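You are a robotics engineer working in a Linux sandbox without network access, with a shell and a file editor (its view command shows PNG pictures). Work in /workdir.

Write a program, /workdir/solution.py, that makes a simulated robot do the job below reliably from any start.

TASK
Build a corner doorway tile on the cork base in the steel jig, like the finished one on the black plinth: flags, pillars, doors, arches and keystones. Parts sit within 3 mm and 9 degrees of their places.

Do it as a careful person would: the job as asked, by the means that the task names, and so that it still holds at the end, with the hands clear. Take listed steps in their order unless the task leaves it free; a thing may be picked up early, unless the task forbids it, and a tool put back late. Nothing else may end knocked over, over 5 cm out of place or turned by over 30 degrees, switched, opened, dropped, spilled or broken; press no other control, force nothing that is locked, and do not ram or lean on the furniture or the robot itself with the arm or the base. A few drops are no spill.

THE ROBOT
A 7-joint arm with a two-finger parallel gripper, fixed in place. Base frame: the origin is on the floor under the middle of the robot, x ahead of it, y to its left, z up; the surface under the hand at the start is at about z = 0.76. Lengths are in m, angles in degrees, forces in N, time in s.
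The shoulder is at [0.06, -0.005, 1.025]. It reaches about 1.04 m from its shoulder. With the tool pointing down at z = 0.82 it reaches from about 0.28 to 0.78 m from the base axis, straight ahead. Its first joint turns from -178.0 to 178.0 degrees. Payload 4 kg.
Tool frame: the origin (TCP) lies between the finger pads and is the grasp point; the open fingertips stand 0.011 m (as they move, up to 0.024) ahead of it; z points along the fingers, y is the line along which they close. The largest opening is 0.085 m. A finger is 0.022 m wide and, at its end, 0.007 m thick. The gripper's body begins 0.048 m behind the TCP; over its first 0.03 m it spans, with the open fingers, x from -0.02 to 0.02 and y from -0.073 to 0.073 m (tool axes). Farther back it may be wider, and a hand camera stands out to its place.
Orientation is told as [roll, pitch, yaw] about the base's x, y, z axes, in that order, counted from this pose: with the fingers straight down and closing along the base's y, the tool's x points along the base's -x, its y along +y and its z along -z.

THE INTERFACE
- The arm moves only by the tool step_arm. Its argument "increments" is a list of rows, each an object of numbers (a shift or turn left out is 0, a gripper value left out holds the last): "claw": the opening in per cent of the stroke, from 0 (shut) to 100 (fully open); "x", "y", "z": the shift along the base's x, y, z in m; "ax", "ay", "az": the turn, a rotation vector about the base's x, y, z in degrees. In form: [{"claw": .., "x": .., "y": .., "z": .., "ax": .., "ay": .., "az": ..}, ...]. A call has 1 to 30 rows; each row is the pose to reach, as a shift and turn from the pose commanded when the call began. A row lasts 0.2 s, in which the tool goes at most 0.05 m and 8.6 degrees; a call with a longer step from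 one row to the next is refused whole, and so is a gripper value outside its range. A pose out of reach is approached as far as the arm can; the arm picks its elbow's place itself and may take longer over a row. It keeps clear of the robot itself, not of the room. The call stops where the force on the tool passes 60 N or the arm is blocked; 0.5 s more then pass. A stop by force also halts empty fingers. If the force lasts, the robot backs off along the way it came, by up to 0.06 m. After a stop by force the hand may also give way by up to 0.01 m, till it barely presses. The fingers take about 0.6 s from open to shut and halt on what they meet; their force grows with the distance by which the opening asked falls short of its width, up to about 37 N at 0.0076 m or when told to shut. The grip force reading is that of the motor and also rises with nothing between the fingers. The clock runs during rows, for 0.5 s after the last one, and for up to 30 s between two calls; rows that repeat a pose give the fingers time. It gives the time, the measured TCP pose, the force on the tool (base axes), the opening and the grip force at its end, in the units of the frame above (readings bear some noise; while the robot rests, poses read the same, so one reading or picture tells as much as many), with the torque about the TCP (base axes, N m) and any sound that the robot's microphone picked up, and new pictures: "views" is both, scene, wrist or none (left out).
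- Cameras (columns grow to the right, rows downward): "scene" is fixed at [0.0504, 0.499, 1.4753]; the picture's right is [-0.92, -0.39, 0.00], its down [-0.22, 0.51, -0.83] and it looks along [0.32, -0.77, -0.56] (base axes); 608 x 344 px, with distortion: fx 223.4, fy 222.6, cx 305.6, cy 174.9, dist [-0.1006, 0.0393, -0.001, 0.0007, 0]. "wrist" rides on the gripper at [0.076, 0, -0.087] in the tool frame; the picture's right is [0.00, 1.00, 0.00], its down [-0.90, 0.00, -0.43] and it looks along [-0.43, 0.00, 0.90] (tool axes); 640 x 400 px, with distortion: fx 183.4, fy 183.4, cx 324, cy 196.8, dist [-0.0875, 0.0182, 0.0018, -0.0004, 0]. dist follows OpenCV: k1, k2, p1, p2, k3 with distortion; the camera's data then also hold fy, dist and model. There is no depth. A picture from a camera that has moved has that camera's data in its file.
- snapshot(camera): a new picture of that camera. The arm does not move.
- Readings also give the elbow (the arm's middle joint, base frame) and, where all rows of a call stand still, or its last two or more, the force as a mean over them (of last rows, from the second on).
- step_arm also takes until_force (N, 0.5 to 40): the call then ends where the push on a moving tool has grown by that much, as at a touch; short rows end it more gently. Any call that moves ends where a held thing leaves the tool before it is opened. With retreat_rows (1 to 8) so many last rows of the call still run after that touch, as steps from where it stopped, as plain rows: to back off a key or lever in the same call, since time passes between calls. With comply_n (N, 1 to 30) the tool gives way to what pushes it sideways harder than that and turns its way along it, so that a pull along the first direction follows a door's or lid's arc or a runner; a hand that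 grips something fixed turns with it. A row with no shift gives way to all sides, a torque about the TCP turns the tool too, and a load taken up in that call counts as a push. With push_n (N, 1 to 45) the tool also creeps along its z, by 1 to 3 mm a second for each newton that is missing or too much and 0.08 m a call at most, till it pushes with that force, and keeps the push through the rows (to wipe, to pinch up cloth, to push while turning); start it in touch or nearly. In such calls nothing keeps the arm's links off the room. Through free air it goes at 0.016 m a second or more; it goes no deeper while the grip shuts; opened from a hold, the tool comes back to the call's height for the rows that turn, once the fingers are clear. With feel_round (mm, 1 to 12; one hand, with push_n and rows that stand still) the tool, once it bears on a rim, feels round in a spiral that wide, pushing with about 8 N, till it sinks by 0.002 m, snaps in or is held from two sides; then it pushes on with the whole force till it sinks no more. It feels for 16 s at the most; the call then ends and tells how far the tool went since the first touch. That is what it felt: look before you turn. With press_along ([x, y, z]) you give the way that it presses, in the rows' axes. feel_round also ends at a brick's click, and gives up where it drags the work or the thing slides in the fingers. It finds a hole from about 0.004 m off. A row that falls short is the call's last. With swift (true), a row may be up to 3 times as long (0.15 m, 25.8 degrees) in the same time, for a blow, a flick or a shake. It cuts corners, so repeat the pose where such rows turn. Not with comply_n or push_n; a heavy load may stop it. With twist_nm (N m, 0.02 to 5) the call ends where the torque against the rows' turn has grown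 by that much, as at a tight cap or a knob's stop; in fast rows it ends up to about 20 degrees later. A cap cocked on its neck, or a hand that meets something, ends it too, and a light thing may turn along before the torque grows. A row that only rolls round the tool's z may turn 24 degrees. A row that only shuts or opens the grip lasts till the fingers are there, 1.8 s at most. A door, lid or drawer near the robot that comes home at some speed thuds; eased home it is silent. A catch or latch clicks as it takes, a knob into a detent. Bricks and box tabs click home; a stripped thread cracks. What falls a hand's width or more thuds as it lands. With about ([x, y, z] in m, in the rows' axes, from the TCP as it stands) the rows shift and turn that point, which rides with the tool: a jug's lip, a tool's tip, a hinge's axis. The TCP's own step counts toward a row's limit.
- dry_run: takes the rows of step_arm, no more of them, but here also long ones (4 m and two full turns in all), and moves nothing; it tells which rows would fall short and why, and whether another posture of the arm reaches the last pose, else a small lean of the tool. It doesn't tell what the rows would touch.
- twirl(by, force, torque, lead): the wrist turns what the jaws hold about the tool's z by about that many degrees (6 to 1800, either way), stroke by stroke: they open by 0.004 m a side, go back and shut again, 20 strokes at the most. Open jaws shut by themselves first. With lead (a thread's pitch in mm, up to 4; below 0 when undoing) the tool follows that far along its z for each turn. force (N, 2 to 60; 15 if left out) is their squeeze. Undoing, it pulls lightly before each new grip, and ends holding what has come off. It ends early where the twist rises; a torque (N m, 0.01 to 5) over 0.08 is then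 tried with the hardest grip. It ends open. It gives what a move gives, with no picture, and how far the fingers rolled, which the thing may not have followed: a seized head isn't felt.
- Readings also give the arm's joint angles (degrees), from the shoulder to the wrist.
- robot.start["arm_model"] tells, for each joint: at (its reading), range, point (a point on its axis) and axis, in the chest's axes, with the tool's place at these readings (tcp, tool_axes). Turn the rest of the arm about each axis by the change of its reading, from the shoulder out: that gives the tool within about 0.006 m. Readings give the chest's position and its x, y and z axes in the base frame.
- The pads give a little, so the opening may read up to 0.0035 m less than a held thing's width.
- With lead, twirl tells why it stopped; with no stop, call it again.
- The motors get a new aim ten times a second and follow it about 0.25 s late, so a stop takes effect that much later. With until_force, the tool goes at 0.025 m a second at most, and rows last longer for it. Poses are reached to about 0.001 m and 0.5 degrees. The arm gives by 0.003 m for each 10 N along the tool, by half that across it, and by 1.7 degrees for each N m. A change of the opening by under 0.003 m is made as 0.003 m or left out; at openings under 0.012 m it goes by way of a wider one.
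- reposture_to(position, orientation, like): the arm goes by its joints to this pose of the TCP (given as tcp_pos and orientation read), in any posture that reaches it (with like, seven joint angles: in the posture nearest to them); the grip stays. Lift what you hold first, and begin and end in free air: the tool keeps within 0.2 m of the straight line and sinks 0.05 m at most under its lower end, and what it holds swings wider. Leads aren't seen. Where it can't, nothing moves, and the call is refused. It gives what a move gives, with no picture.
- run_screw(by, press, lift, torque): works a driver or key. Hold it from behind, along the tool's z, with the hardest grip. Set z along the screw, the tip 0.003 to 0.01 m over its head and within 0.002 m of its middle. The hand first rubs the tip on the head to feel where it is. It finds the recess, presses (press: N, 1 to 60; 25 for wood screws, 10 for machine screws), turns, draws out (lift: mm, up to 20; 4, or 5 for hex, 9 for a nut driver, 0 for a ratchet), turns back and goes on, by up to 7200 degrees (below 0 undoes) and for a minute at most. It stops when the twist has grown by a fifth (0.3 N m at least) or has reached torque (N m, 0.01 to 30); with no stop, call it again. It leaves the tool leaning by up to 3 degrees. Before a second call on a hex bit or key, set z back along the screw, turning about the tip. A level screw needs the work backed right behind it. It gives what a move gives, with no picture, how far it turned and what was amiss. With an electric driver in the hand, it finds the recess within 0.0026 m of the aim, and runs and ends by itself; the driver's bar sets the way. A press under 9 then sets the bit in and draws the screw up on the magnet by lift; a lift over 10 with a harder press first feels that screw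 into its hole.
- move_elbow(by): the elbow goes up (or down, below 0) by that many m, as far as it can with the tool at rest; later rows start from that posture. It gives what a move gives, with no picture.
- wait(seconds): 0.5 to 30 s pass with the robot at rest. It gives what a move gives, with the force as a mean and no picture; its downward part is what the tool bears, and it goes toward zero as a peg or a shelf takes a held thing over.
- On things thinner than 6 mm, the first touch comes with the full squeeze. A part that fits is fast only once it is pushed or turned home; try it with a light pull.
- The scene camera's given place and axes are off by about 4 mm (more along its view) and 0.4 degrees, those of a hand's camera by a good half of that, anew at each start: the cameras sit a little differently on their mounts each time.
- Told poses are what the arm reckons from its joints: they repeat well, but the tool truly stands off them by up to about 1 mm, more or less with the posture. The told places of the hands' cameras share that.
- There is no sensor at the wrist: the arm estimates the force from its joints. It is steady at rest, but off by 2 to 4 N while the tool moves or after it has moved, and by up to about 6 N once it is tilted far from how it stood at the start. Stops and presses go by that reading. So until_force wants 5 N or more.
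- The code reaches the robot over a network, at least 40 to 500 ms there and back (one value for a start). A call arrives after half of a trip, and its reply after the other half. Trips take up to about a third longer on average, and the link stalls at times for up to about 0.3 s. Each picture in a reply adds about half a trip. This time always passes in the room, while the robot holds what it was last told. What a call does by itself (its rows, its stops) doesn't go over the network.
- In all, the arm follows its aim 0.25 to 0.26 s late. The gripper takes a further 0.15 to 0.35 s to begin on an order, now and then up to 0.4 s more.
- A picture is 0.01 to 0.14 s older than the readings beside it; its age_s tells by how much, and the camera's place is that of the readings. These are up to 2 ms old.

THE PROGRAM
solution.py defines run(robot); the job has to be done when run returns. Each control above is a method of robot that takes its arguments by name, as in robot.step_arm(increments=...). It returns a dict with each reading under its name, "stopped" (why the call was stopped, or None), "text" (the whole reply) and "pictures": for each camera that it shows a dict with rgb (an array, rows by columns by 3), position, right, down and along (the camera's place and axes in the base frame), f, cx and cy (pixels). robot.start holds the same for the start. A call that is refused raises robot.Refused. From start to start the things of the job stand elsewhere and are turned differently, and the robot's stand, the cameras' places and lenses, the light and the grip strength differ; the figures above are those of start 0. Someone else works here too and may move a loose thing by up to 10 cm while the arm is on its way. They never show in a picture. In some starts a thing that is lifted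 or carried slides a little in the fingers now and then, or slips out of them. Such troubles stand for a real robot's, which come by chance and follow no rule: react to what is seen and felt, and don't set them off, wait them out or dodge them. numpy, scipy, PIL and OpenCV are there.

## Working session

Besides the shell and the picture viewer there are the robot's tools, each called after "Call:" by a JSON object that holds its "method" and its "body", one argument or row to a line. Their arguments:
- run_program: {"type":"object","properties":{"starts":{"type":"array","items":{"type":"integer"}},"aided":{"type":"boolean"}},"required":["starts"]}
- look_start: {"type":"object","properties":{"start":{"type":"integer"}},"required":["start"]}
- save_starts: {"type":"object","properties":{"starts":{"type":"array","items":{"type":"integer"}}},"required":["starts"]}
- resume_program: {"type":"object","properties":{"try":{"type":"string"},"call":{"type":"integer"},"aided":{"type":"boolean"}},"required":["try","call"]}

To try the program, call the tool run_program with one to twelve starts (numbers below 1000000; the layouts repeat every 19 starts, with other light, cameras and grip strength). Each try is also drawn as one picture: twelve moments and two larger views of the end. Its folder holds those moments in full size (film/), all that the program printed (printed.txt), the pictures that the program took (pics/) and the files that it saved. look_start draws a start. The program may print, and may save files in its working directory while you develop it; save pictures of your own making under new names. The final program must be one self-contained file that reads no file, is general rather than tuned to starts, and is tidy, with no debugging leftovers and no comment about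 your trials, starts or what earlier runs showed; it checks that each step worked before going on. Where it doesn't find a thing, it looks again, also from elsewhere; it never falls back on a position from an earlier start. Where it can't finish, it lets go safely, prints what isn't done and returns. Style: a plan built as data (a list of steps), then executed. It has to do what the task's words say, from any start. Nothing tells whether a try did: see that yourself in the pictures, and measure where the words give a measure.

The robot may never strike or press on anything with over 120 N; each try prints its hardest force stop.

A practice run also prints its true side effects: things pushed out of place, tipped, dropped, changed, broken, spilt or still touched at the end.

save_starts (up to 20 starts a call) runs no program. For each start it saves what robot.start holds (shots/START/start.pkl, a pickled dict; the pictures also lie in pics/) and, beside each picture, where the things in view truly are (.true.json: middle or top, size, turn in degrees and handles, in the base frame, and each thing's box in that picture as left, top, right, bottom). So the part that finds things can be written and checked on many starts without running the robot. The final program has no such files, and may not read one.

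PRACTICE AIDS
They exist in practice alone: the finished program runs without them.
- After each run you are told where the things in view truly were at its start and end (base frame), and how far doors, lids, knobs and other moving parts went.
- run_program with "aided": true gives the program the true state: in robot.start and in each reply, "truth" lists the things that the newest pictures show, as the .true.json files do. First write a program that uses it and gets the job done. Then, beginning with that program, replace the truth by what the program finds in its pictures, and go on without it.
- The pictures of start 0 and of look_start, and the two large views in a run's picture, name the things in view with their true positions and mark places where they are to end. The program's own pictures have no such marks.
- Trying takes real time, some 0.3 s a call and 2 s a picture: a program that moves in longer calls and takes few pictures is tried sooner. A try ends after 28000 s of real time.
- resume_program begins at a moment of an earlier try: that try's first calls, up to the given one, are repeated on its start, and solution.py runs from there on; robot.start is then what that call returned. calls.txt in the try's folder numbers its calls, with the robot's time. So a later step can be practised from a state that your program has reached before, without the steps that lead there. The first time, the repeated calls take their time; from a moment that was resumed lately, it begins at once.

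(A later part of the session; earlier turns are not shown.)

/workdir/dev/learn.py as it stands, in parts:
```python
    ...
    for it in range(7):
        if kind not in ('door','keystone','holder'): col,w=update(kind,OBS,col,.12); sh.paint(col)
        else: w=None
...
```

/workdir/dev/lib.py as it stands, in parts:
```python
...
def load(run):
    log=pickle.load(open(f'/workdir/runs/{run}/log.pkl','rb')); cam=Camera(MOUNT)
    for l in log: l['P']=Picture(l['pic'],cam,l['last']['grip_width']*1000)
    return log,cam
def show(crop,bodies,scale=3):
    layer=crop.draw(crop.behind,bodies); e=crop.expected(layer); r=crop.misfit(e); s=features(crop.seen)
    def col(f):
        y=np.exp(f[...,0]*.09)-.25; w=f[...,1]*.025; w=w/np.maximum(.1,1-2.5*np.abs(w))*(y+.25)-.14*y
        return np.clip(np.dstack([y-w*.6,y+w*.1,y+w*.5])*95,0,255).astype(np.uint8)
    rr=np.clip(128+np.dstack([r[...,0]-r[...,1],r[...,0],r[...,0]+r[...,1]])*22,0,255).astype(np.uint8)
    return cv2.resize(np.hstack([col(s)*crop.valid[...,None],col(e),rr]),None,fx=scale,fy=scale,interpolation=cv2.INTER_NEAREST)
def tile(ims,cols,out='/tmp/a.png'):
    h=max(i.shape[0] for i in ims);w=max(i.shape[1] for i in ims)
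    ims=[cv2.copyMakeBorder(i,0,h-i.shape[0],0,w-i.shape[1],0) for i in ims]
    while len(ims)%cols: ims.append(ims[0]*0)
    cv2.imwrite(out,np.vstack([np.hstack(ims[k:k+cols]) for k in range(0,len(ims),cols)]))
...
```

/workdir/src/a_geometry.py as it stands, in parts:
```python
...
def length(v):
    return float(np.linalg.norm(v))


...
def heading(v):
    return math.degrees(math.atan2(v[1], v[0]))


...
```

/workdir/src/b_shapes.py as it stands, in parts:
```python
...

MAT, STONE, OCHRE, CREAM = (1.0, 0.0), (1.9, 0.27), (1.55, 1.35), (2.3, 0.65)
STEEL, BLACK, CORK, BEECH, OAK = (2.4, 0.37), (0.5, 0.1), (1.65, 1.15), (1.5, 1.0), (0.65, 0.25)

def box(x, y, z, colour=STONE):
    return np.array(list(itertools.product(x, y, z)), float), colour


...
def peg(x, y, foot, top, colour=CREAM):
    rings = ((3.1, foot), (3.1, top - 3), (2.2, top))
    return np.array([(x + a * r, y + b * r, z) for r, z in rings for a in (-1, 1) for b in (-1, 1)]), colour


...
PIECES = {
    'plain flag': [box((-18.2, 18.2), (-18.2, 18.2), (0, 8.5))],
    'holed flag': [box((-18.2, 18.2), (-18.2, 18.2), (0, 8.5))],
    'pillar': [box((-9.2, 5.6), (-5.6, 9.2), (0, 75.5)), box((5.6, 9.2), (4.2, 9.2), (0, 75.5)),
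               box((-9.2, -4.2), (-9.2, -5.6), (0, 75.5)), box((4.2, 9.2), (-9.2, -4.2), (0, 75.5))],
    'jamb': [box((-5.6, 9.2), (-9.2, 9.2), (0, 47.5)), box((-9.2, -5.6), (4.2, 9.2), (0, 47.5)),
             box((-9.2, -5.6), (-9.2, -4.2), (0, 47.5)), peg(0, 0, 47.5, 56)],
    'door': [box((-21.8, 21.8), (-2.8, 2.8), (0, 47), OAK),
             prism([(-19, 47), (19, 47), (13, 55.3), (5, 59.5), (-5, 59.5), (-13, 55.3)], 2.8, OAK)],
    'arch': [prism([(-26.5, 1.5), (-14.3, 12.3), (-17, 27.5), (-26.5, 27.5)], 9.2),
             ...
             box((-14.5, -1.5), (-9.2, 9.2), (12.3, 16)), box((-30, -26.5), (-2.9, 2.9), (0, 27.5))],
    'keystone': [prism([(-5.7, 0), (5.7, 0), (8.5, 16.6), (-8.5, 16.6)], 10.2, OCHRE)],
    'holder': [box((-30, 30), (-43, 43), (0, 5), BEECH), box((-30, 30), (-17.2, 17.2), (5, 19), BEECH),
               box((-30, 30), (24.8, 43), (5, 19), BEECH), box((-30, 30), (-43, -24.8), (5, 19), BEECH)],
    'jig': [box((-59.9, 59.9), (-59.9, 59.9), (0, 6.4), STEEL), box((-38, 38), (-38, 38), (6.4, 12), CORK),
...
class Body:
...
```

View /tmp/a.png

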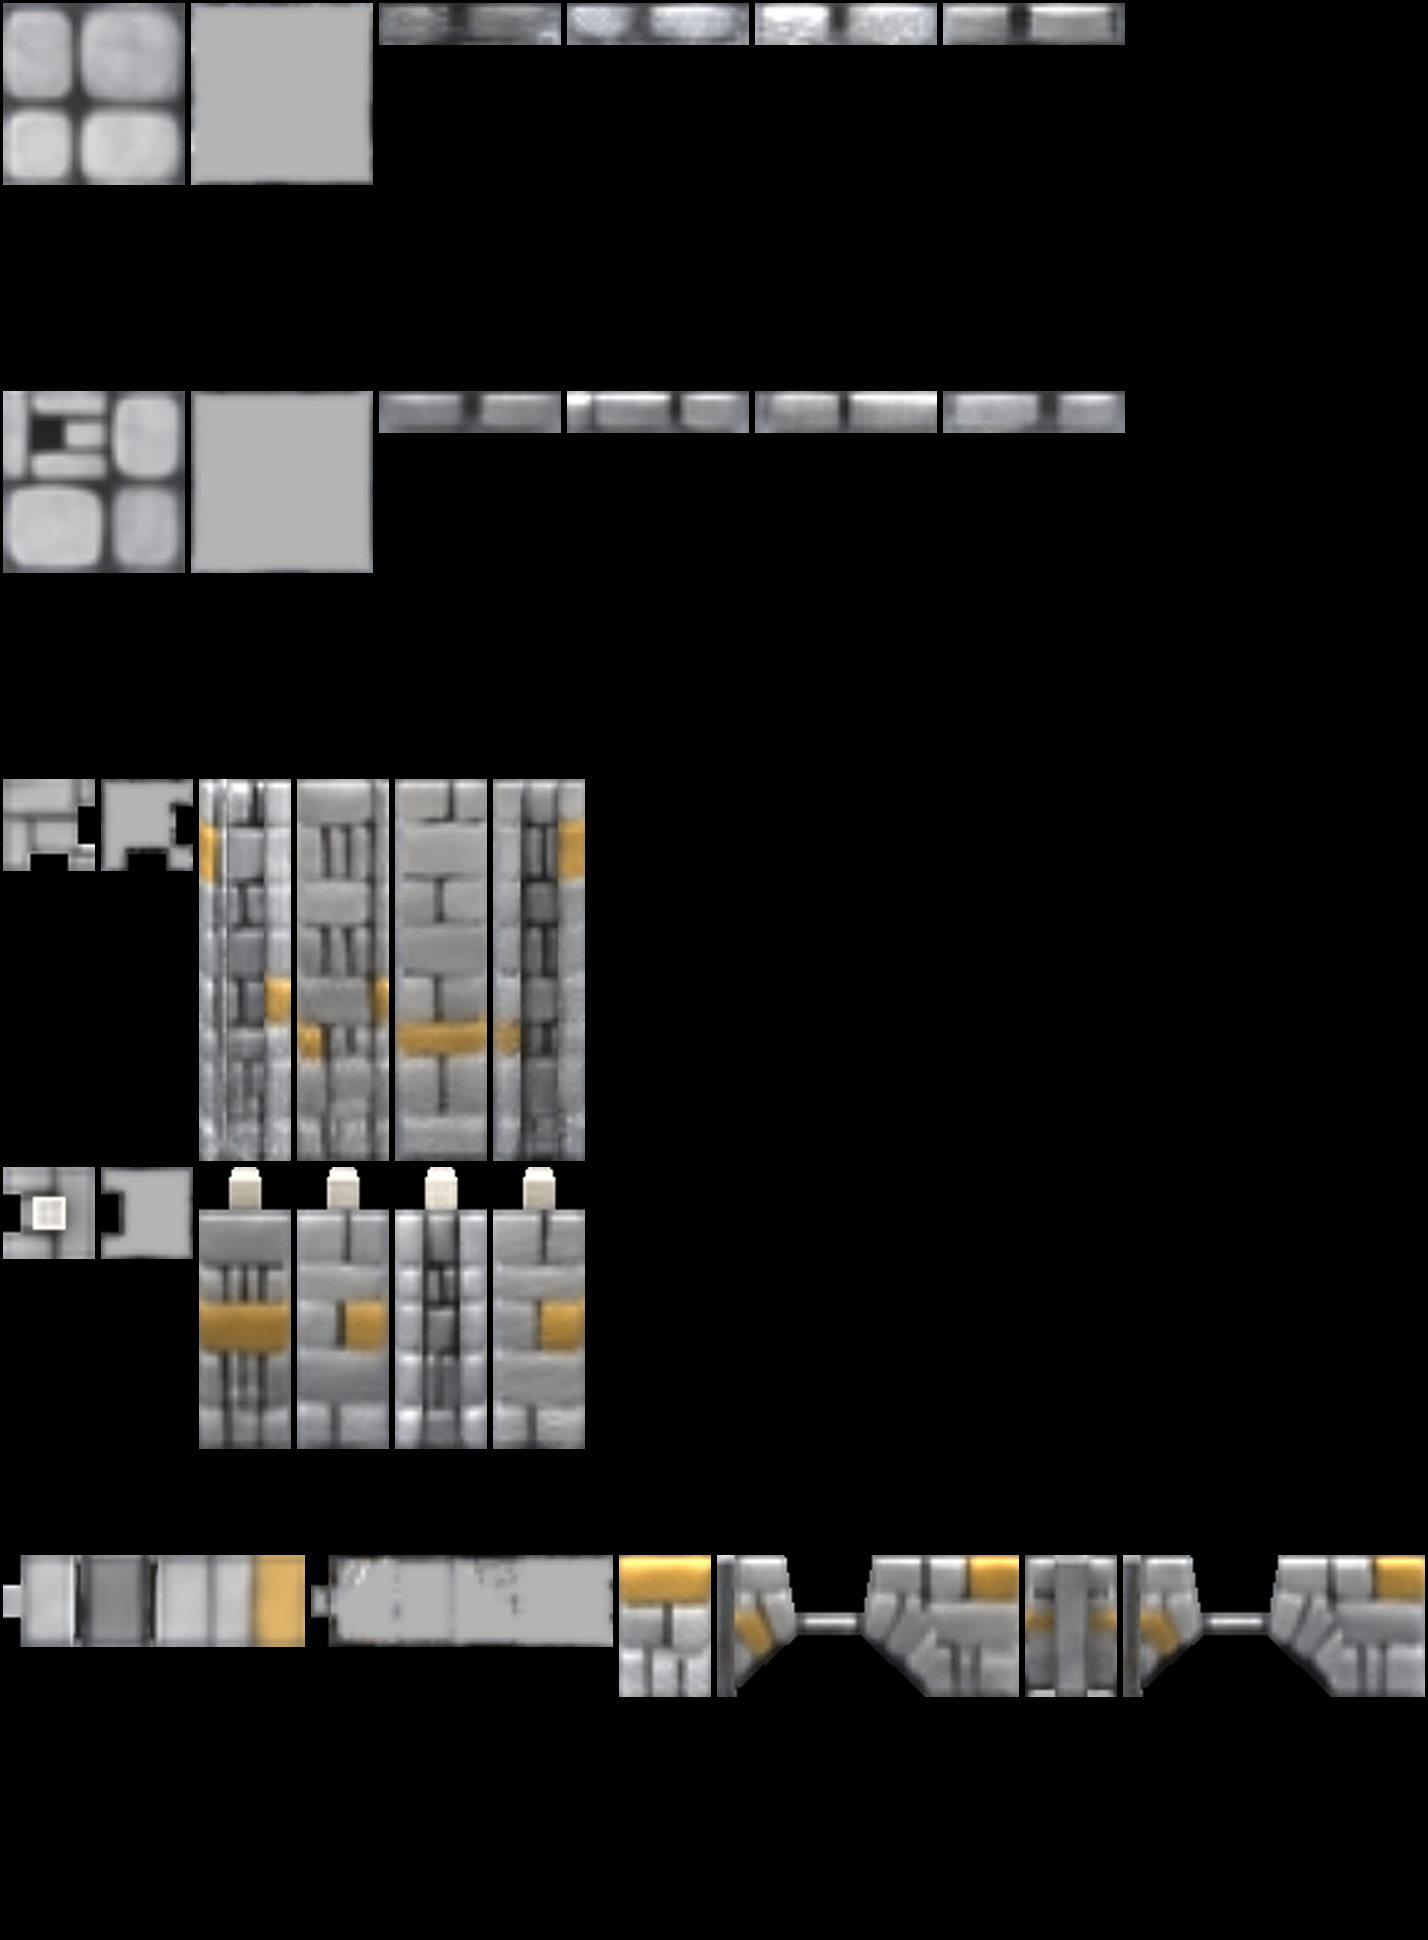

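View /tmp/b.png

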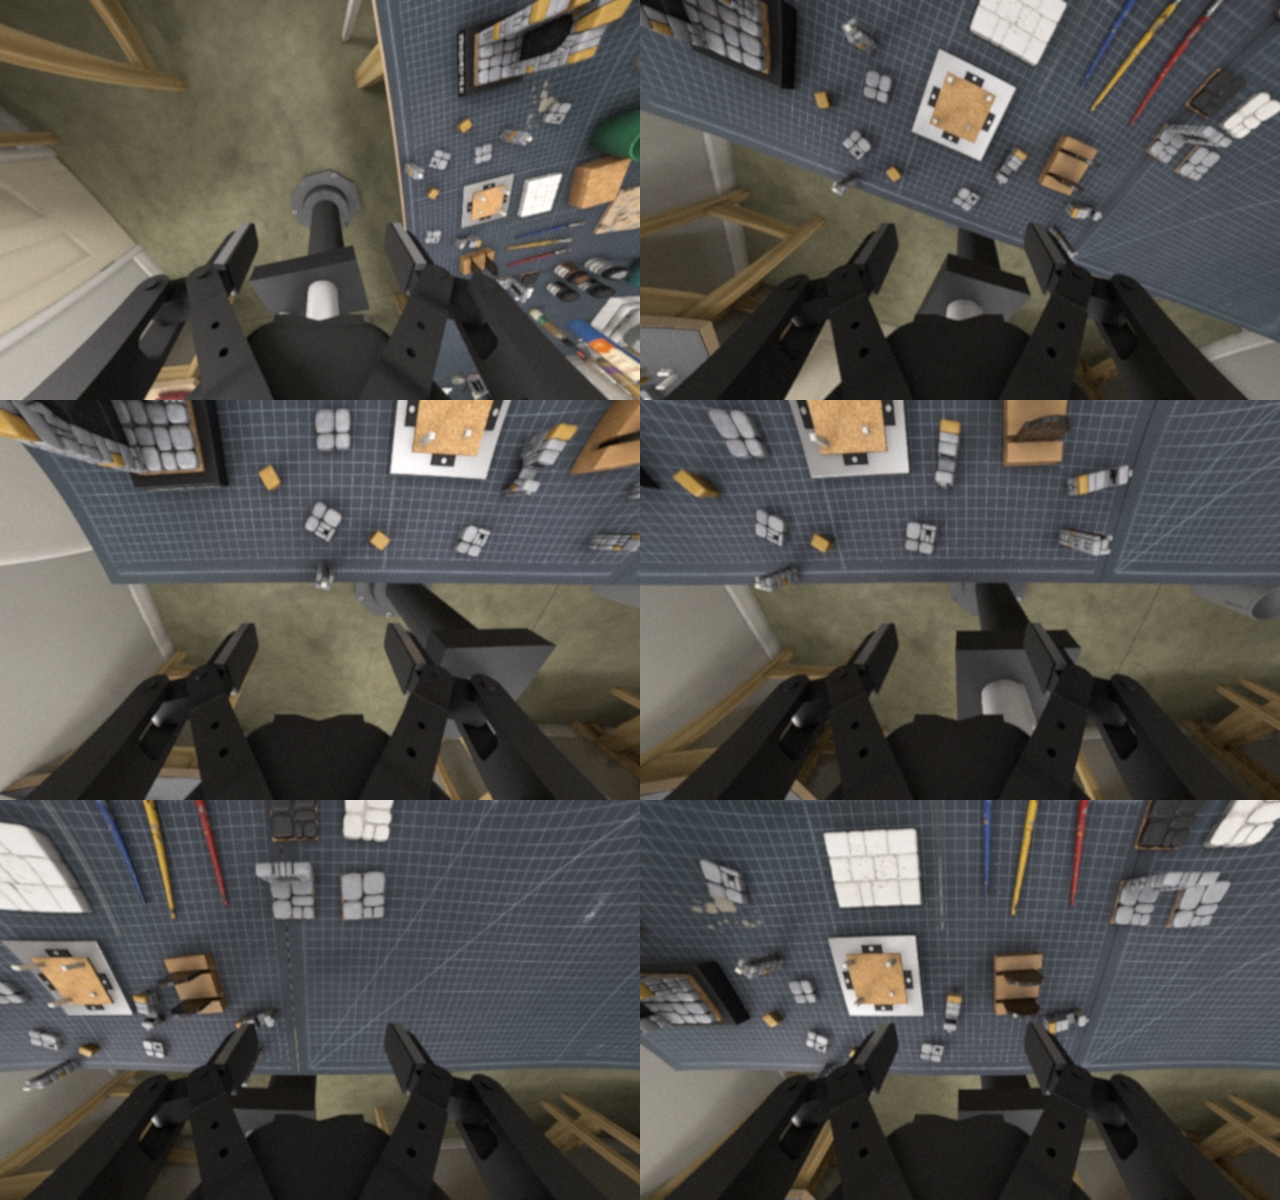

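```bash
cd /workdir; cat > /tmp/v.py <<'E'
exec(open('/workdir/dev/lib.py').read())
ims=[]
for kind,n in (('door',8),('holder',2),('keystone',4)):
    OBS=pickle.load(open(f'/workdir/data/obs_{kind}.pkl','rb'))
    O=[o for o in OBS if o['tag']!='other' and o['blur']<.8] or OBS
    for o in O[::max(1,len(O)//n)][:n]:
        im=show(o['crop'],[Body(kind,o['truth'])],3); ims.append(cv2.resize(im,(900,300)))
tile(ims,2)
E
python3 /tmp/v.py
```

```text
(no output)
```

View /tmp/a.png

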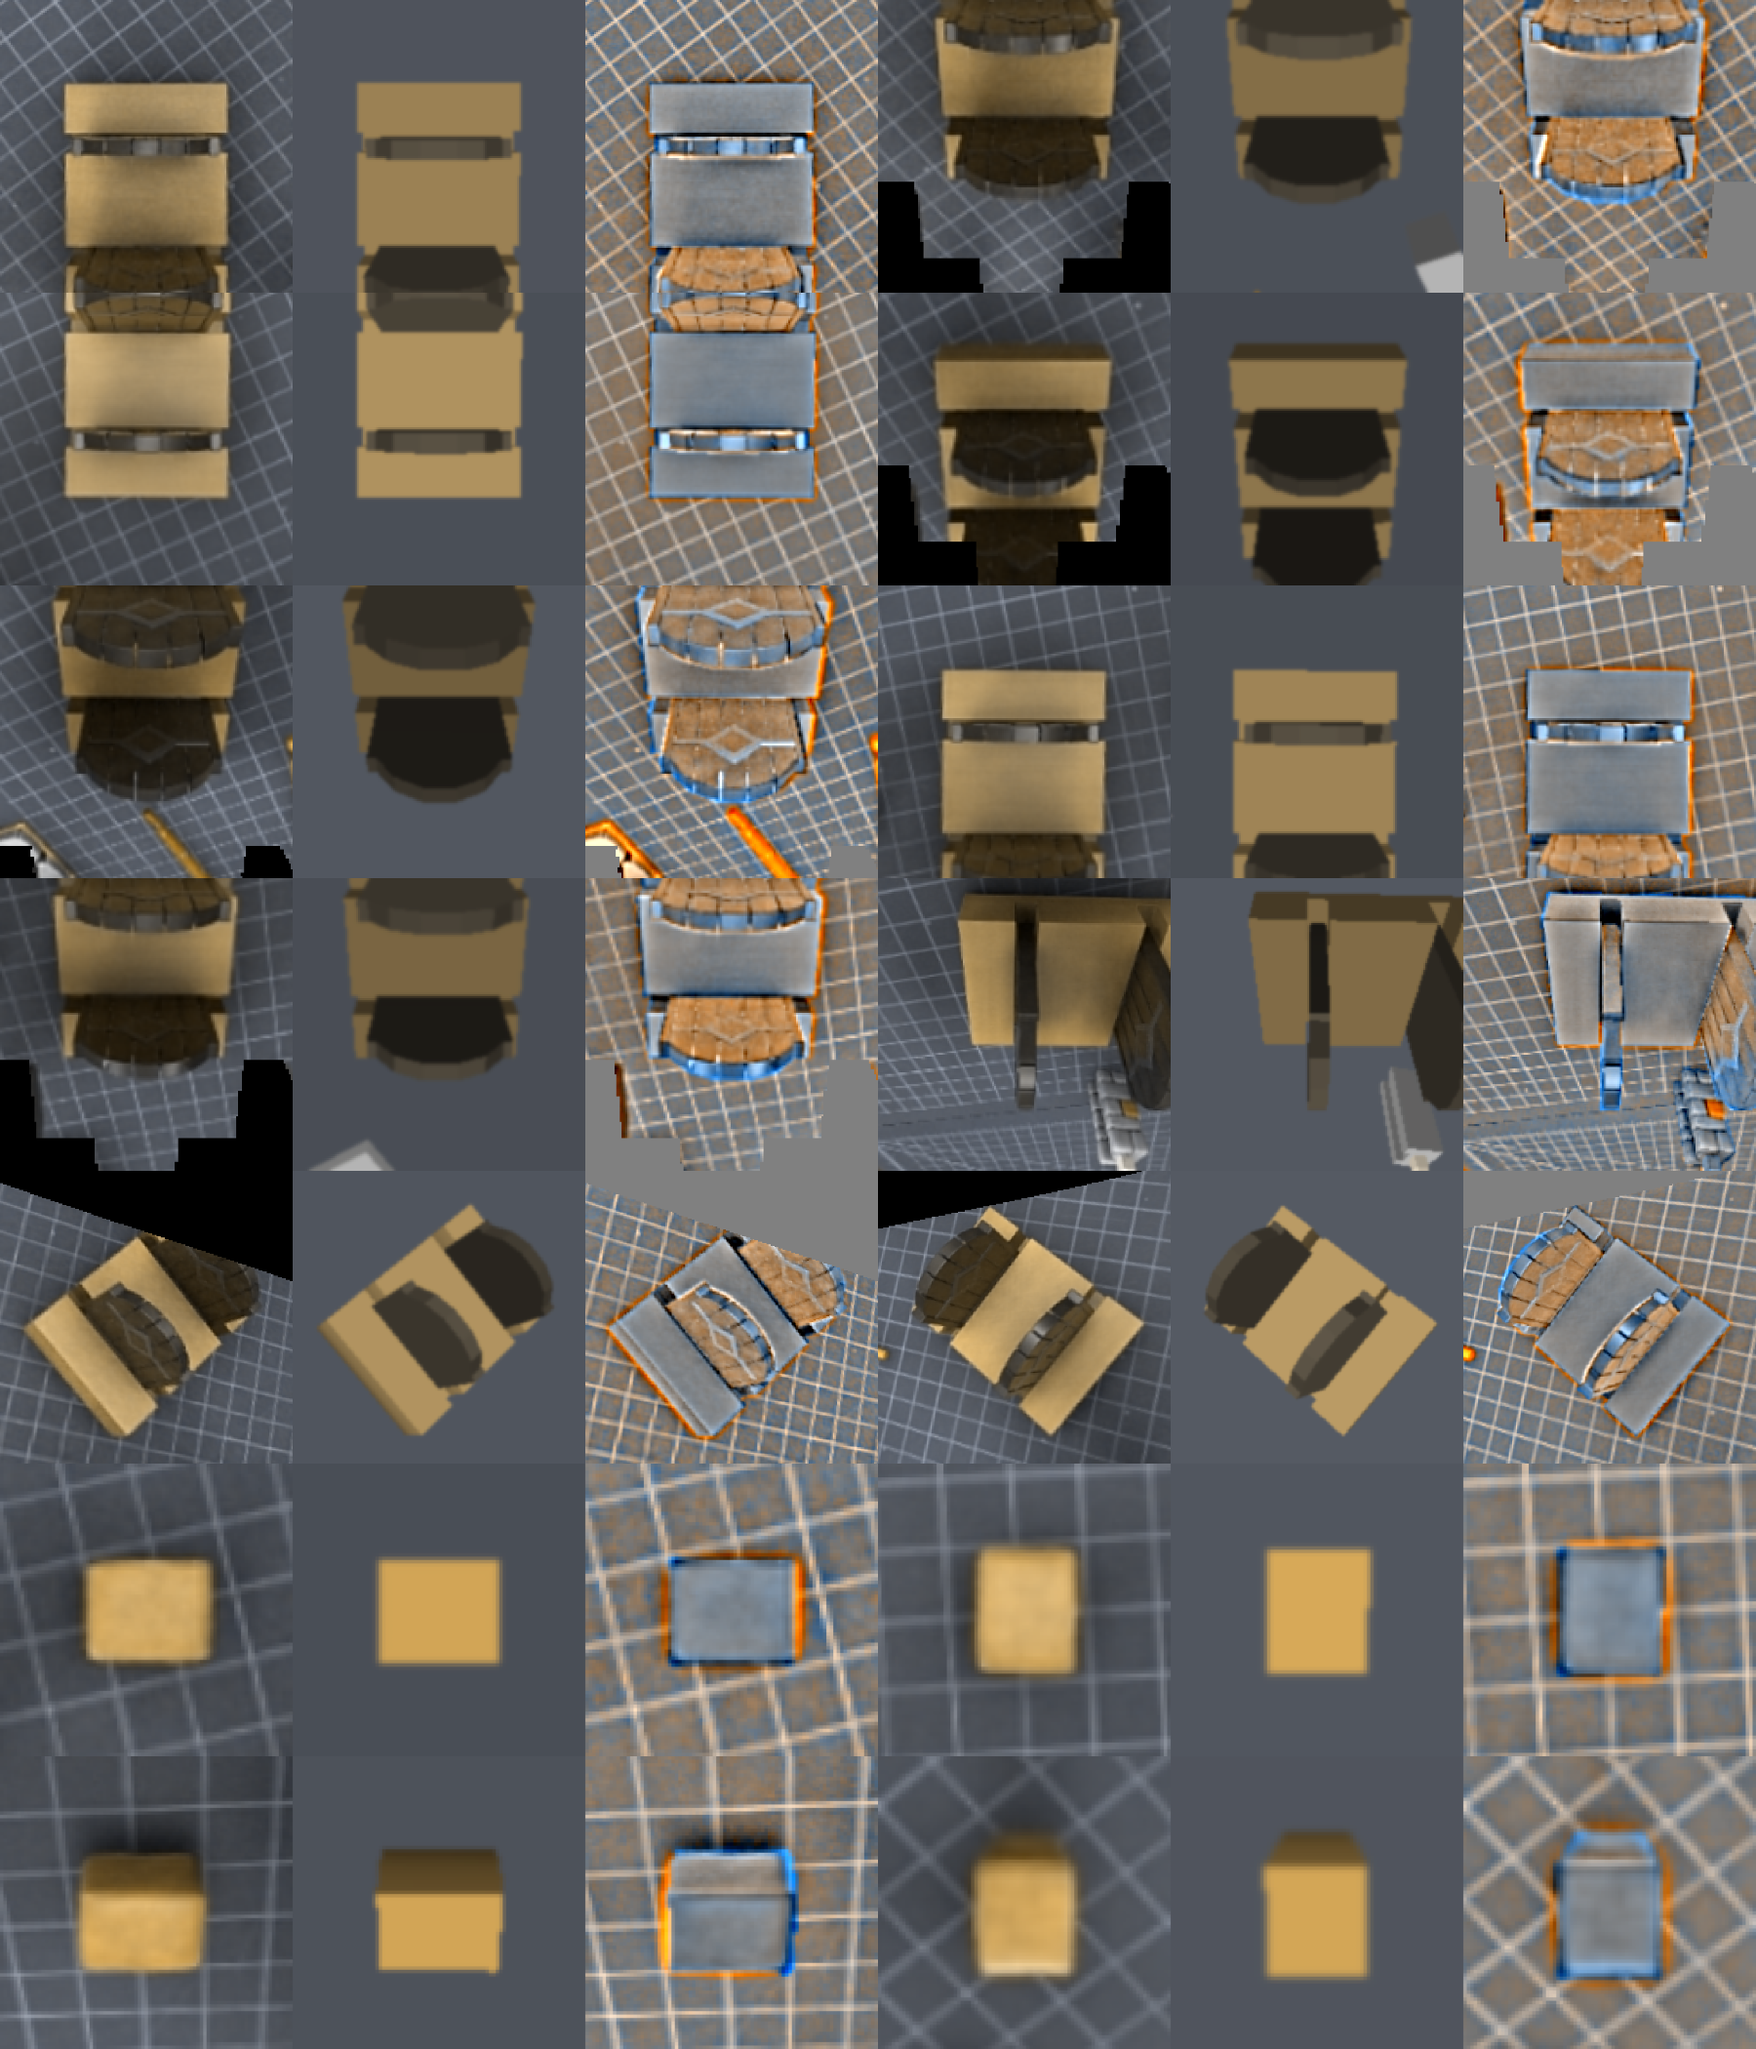

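```bash
cd /workdir; python3 - <<'E'
s=open('src/b_shapes.py').read()
s=s.replace("[box((-18.2, 18.2), (-18.2, 18.2), (0, 8.5))]","[box((-18.2, 18.2), (-18.2, 18.2), (0, 7.4))]")
s=s.replace("(0, 75.5)","(0, 75.2)").replace("(0, 47.5)","(0, 47.2)").replace("peg(0, 0, 47.5, 56)","peg(0, 0, 47.2, 55.6)")
s=s.replace("27.5)","26.8)")
s=s.replace("(8.5, 16.6), (-8.5, 16.6)], 10.2","(8.4, 15.9), (-8.4, 15.9)], 10.2")
s=s.replace("""[box((-30, 30), (-43, 43), (0, 5), BEECH), box((-30, 30), (-17.2, 17.2), (5, 19), BEECH),
               box((-30, 30), (24.8, 43), (5, 19), BEECH), box((-30, 30), (-43, -24.8), (5, 19), BEECH)]""",
"""[box((-30, 30), (-17.3, 17.3), (0, 18.8), BEECH), box((-30, 30), (24.7, 43), (0, 18.8), BEECH),
               box((-30, 30), (-43, -24.7), (0, 18.8), BEECH), box((-29, 29), (-25, 25), (0, 5), BLACK)]""")
s=s.replace("(1.5, 1.0), (0.65, 0.25)","(1.5, 0.93), (0.7, 0.4)").replace("(1.55, 1.35)","(1.6, 1.3)")
s=s.replace("(0, 47), OAK","(0, 46.6), OAK").replace("[(-19, 47), (19, 47), (13, 55.3), (5, 59.5), (-5, 59.5), (-13, 55.3)]","[(-19, 46.6), (19, 46.6), (13, 54.7), (5, 58.9), (-5, 58.9), (-13, 54.7)]")
open('src/b_shapes.py','w').write(s)
s=open('dev/learn.py').read()
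s=s.replace("if kind not in ('door','keystone','holder')","if kind not in ('keystone','holder')")
open('dev/learn.py','w').write(s)
E
(python3 dev/learn.py door 'plain flag' keystone pillar > /tmp/l1.txt 2>&1 &  python3 dev/learn.py 'holed flag' arch jamb > /tmp/l2.txt 2>&1; wait); grep -h ' 6 \|keystone' /tmp/l1.txt /tmp/l2.txt
```

```text
door 6 q [0.48 0.63 0.75] off [-0.07 -0.09] 0.09 radial 0.47 sd [0.52 0.64] 0.6
plain flag 6 q [0.79 0.87 0.91] off [0.02 0.01] -0.0 radial 0.38 sd [0.41 0.59] 0.43
keystone 0 q [0.76 0.83 0.9 ] off [-0.11  0.23] -0.41 radial 0.4 sd [0.31 0.41] 0.64
pillar 6 q [0.58 0.72 0.84] off [0.08 0.1 ] 0.19 radial 0.38 sd [0.37 0.47] 0.77
holed flag 6 q [0.76 0.86 0.91] off [-0.01 -0.  ] -0.01 radial 0.31 sd [0.54 0.41] 0.29
arch 6 q [0.7  0.79 0.87] off [ 0. -0.] 0.05 radial 0.54 sd [0.39 0.56] 0.53
jamb 6 q [0.62 0.76 0.84] off [-0.   -0.05] -0.12 radial 0.39 sd [0.49 0.46] 0.91
```

```bash
cd /workdir; cat > /tmp/v.py <<'E'
exec(open('/workdir/dev/lib.py').read())
import json
S=np.array([60,0,0.])
for k in range(19):
    st=pickle.load(open(f'shots/{k}/start.pkl','rb'))
    T={}
    for f in glob.glob(f'shots/{k}/pics/*.true.json'):
        d=json.load(open(f)); d=d if isinstance(d,list) else d.get('things',d)
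        for t in d: T[t['name'],tuple(t.get('centre',t.get('top',())))]=t
    p=np.array(st['tcp_pos'])*1000-S
    o=f'{k} start az {heading(p):.0f} r {length(p[:2]):.0f} |'
    for (n,c),t in T.items():
        if n in ('steel tile jig','slotted parts holder','finished sample tile'):
            c=np.array(c)*1000-S; o+=f' {n.split()[-1]} az {heading(c):.0f} r {length(c[:2]):.0f}'
    print(o, '| scene', np.round(st['pictures']['scene']['position'],2))
print({n for n,c in T}); print(list(st.keys()))
E
python3 /tmp/v.py; cat runs/009_start*/printed.txt | grep -i 'event\|lost\|moved' | cut -c1-220 | head -30
```

```text
0 start az -18 r 438 | jig az -31 r 548 tile az -5 r 670 | scene [0.05 0.5  1.48]
1 start az 16 r 402 | tile az -5 r 670 | scene [0.05 0.65 1.32]
2 start az -58 r 399 | tile az -54 r 623 jig az -83 r 528 | scene [ 0.22 -0.65  1.31]
3 start az 22 r 448 | tile az -9 r 569 | scene [ 0.22 -0.65  1.32]
4 start az -65 r 443 | holder az -59 r 519 jig az -37 r 538 | scene [ 0.4  -0.5   1.47]
5 start az -109 r 476 | holder az -90 r 494 | scene [ 0.22 -0.65  1.48]
6 start az -89 r 370 | holder az -91 r 529 jig az -68 r 565 | scene [ 0.05 -0.65  1.47]
7 start az -87 r 436 | holder az -99 r 496 jig az -73 r 549 | scene [ 0.22 -0.65  1.47]
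8 start az -84 r 449 | holder az -54 r 439 | scene [0.4  0.5  1.48]
9 start az -33 r 492 | tile az -50 r 724 | scene [ 0.05 -0.65  1.47]
10 start az -75 r 441 | jig az -73 r 549 holder az -95 r 551 | scene [ 0.05 -0.65  1.32]
11 start az -44 r 410 | jig az -37 r 588 holder az -58 r 615 | scene [ 0.22 -0.65  1.47]
12 start az -17 r 486 | tile az -2 r 562 jig az -35 r 440 | scene [ 0.22 -0.65  1.48]
13 start az -73 r 354 | holder az -89 r 611 | scene [ 0.4  -0.5   1.47]
14 start az -97 r 378 | holder az -102 r 536 jig az -73 r 549 | scene [ 0.4  -0.65  1.47]
15 start az 15 r 401 | | scene [0.05 0.5  1.48]
16 start az -54 r 434 | jig az -74 r 597 tile az -50 r 724 | scene [ 0.05 -0.65  1.47]
17 start az -77 r 455 | holder az -89 r 468 jig az -66 r 519 | scene [0.4  0.65 1.48]
18 start az -61 r 429 | holder az -48 r 351 | scene [0.05 0.5  1.32]
{'plank door', 'plain floor flag', 'stone arch', 'door jamb', 'single doorway tile', 'slotted parts holder', 'corner pillar', 'holed floor flag', 'grey floor tile', 'ochre keystone'}
['stopped', 'text', 'time_s', 'tcp_pos', 'orientation', 'ft_force', 'torque', 'grip_width', 'gripper_force', 'joint angles', 'elbow', 'chest position', 'chest axes', 'pictures', 'arm_model']
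holed floor flag 0.0372 25.2       EVENT lift 80.5 held 3.0 [  2.  -2. 101.] [0.678, -0.165, 0.764] 103.0 0 0.0263 stopped in row 3: the held thing left the tool; the commanded pose is now the measured one [0.678, -0.171
      EVENT carry 84.5 held 7.0 [ -1. -36. -10.] [0.527, -0.259, 0.776] -45.0 0 0.0 None [0.5587, -0.2802, 0.8877]
LOST [([0.527, -0.313, 0.776], 135.0, 0), ([0.527, -0.259, 0.776], -45.0, 0), ([0.678, -0.165, 0.764], 103.0, 0)]
stone arch 0.0188 24.8       EVENT lift 222.4 held 2.6 [ 53.  -1. 107.] [0.194, -0.461, 0.77] 57.0 90 0.0 stopped in row 3: the held thing left the tool; the commanded pose is now the measured one [0.2218, -0.4072, 0.894
      EVENT carry 225.0 held 5.2 [-17.  38. -74.] [0.541, -0.312, 0.843] -135.0 0 0.0 None [0.5365, -0.2551, 0.8935]
LOST [([0.541, -0.312, 0.843], -135.0, 0), ([0.194, -0.461, 0.77], 57.0, 90)]
holed floor flag 0.0367 31.5       EVENT insert 58.2 held 7.2 [-1. -1.  2.] [0.238, -0.506, 0.794] -90.0 3 0.0367 stopped in row 3: the force on the tool changed by as much as was asked; the commanded pose now lies on th
down [ -0.2   0.  -18.9]       EVENT insert 76.4 held 25.4 [ 1.  1. -1.] [0.239, -0.507, 0.776] -89.0 0 0.0367 None [0.247, -0.5062, 0.7967]
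plain floor flag 0.0374 29.7       EVENT carry 24.9 held 7.8 [-14.  -9.  87.] [0.411, -0.319, 0.779] -113.0 10 0.0252 stopped in row 18: the held thing left the tool; the commanded pose is now the measured one [0.3957, -
LOST [([0.411, -0.319, 0.779], -113.0, 10)]
holed floor flag 0.0366 30.5 down [  0.4   0.  -10.3]       EVENT insert 60.3 held 26.9 [ 0.  0. -2.] [0.421, -0.349, 0.785] 134.0 7 0.0366 None [0.4267, -0.3547, 0.8027]
corner pillar 0.0189 30.4       EVENT lift 132.7 held 2.7 [-1.  1. 27.] [0.403, -0.159, 0.873] 176.0 10 0.0189 None [0.4043, -0.16, 0.9304]
      EVENT carry 134.1 held 4.1 [  1. -18. 103.] [0.452, -0.226, 0.77] -154.0 90 0.0 stopped in row 4: the held thing left the tool; the commanded pose is now the measured one [0.4381, -0.2306, 0.9301]
LOST [([0.452, -0.226, 0.769], -164.0, 90)]
holed floor flag 0.0369 21.0       EVENT carry 82.8 held 5.7 [-16.  -7. 102.] [0.55, -0.252, 0.764] -71.0 0 0.0 stopped in row 12: the held thing left the tool; the commanded pose is now the measured one [0.5442, -0.2607
LOST [([0.491, -0.349, 0.776], 135.0, 0), ([0.492, -0.295, 0.776], -45.0, 0), ([0.55, -0.252, 0.764], -71.0, 0)]
stone arch 0.0187 20.5       EVENT insert 219.6 held 9.3 [-2. -1. -4.] [0.504, -0.349, 0.859] -135.0 21 0.0187 stopped in row 6: the force on the tool changed by as much as was asked; the commanded pose now lies on the r
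plain floor flag 0.0367 30.8       EVENT carry 23.4 held 8.6 [ 1. -1. -0.] [0.271, -0.493, 0.867] -152.0 1 0.0367 None [0.2728, -0.4917, 0.8855]
holed floor flag 0.0367 30.7       EVENT carry 57.0 held 8.7 [1. 1. 1.] [0.25, -0.546, 0.866] 90.0 0 0.0367 None [0.2507, -0.5529, 0.8861]
holed floor flag 0.0367 30.9       EVENT hover 92.1 held 8.5 [-0. -1.  2.] [0.288, -0.506, 0.799] -90.0 5 0.0367 None [0.2973, -0.5056, 0.8205]
corner pillar 0.0193 30.7       EVENT carry 164.8 held 7.2 [-2.  1. -0.] [0.296, -0.554, 0.9] 179.0 0 0.0187 None [0.2986, -0.5531, 0.9312]
plain floor flag 0.0367 35.8       EVENT lift 18.1 held 3.5 [-0.  0.  2.] [0.52, -0.114, 0.865] 92.0 0 0.0367 None [0.5198, -0.1142, 0.8864]
holed floor flag 0.0 28.9       EVENT lift 78.3 held 3.1 [  1.   1. 101.] [0.375, -0.532, 0.764] -14.0 0 0.0 None [0.3788, -0.4442, 0.8856]
      EVENT carry 80.0 held 4.8 [-41. -20. -11.] [0.491, -0.349, 0.776] 135.0 0 0.0 None [0.4968, -0.2901, 0.8856]
LOST [([0.491, -0.349, 0.776], 135.0, 0), ([0.375, -0.532, 0.764], -14.0, 0), ([0.671, -0.302, 0.764], -146.0, 0)]
stone arch 0.019 35.5       EVENT lift 257.6 held 2.7 [46. 41. 98.] [0.35, -0.532, 0.778] 168.0 89 0.0 stopped in row 3: the held thing left the tool; the commanded pose is now the measured one [0.3082, -0.4783, 0.8942]
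      EVENT carry 259.9 held 5.0 [ -78. -236.    4.] [0.344, -0.233, 0.774] -2.0 0 0.0 None [0.4993, -0.3535, 0.8941]
LOST [([0.35, -0.531, 0.777], 168.0, 90), ([0.344, -0.233, 0.774], -2.0, 0)]
stone arch 0.019 36.0       EVENT carry 282.1 held 7.1 [-0.  0.  2.] [0.506, -0.296, 0.873] 135.0 3 0.0187 None [0.5001, -0.2902, 0.8928]
```

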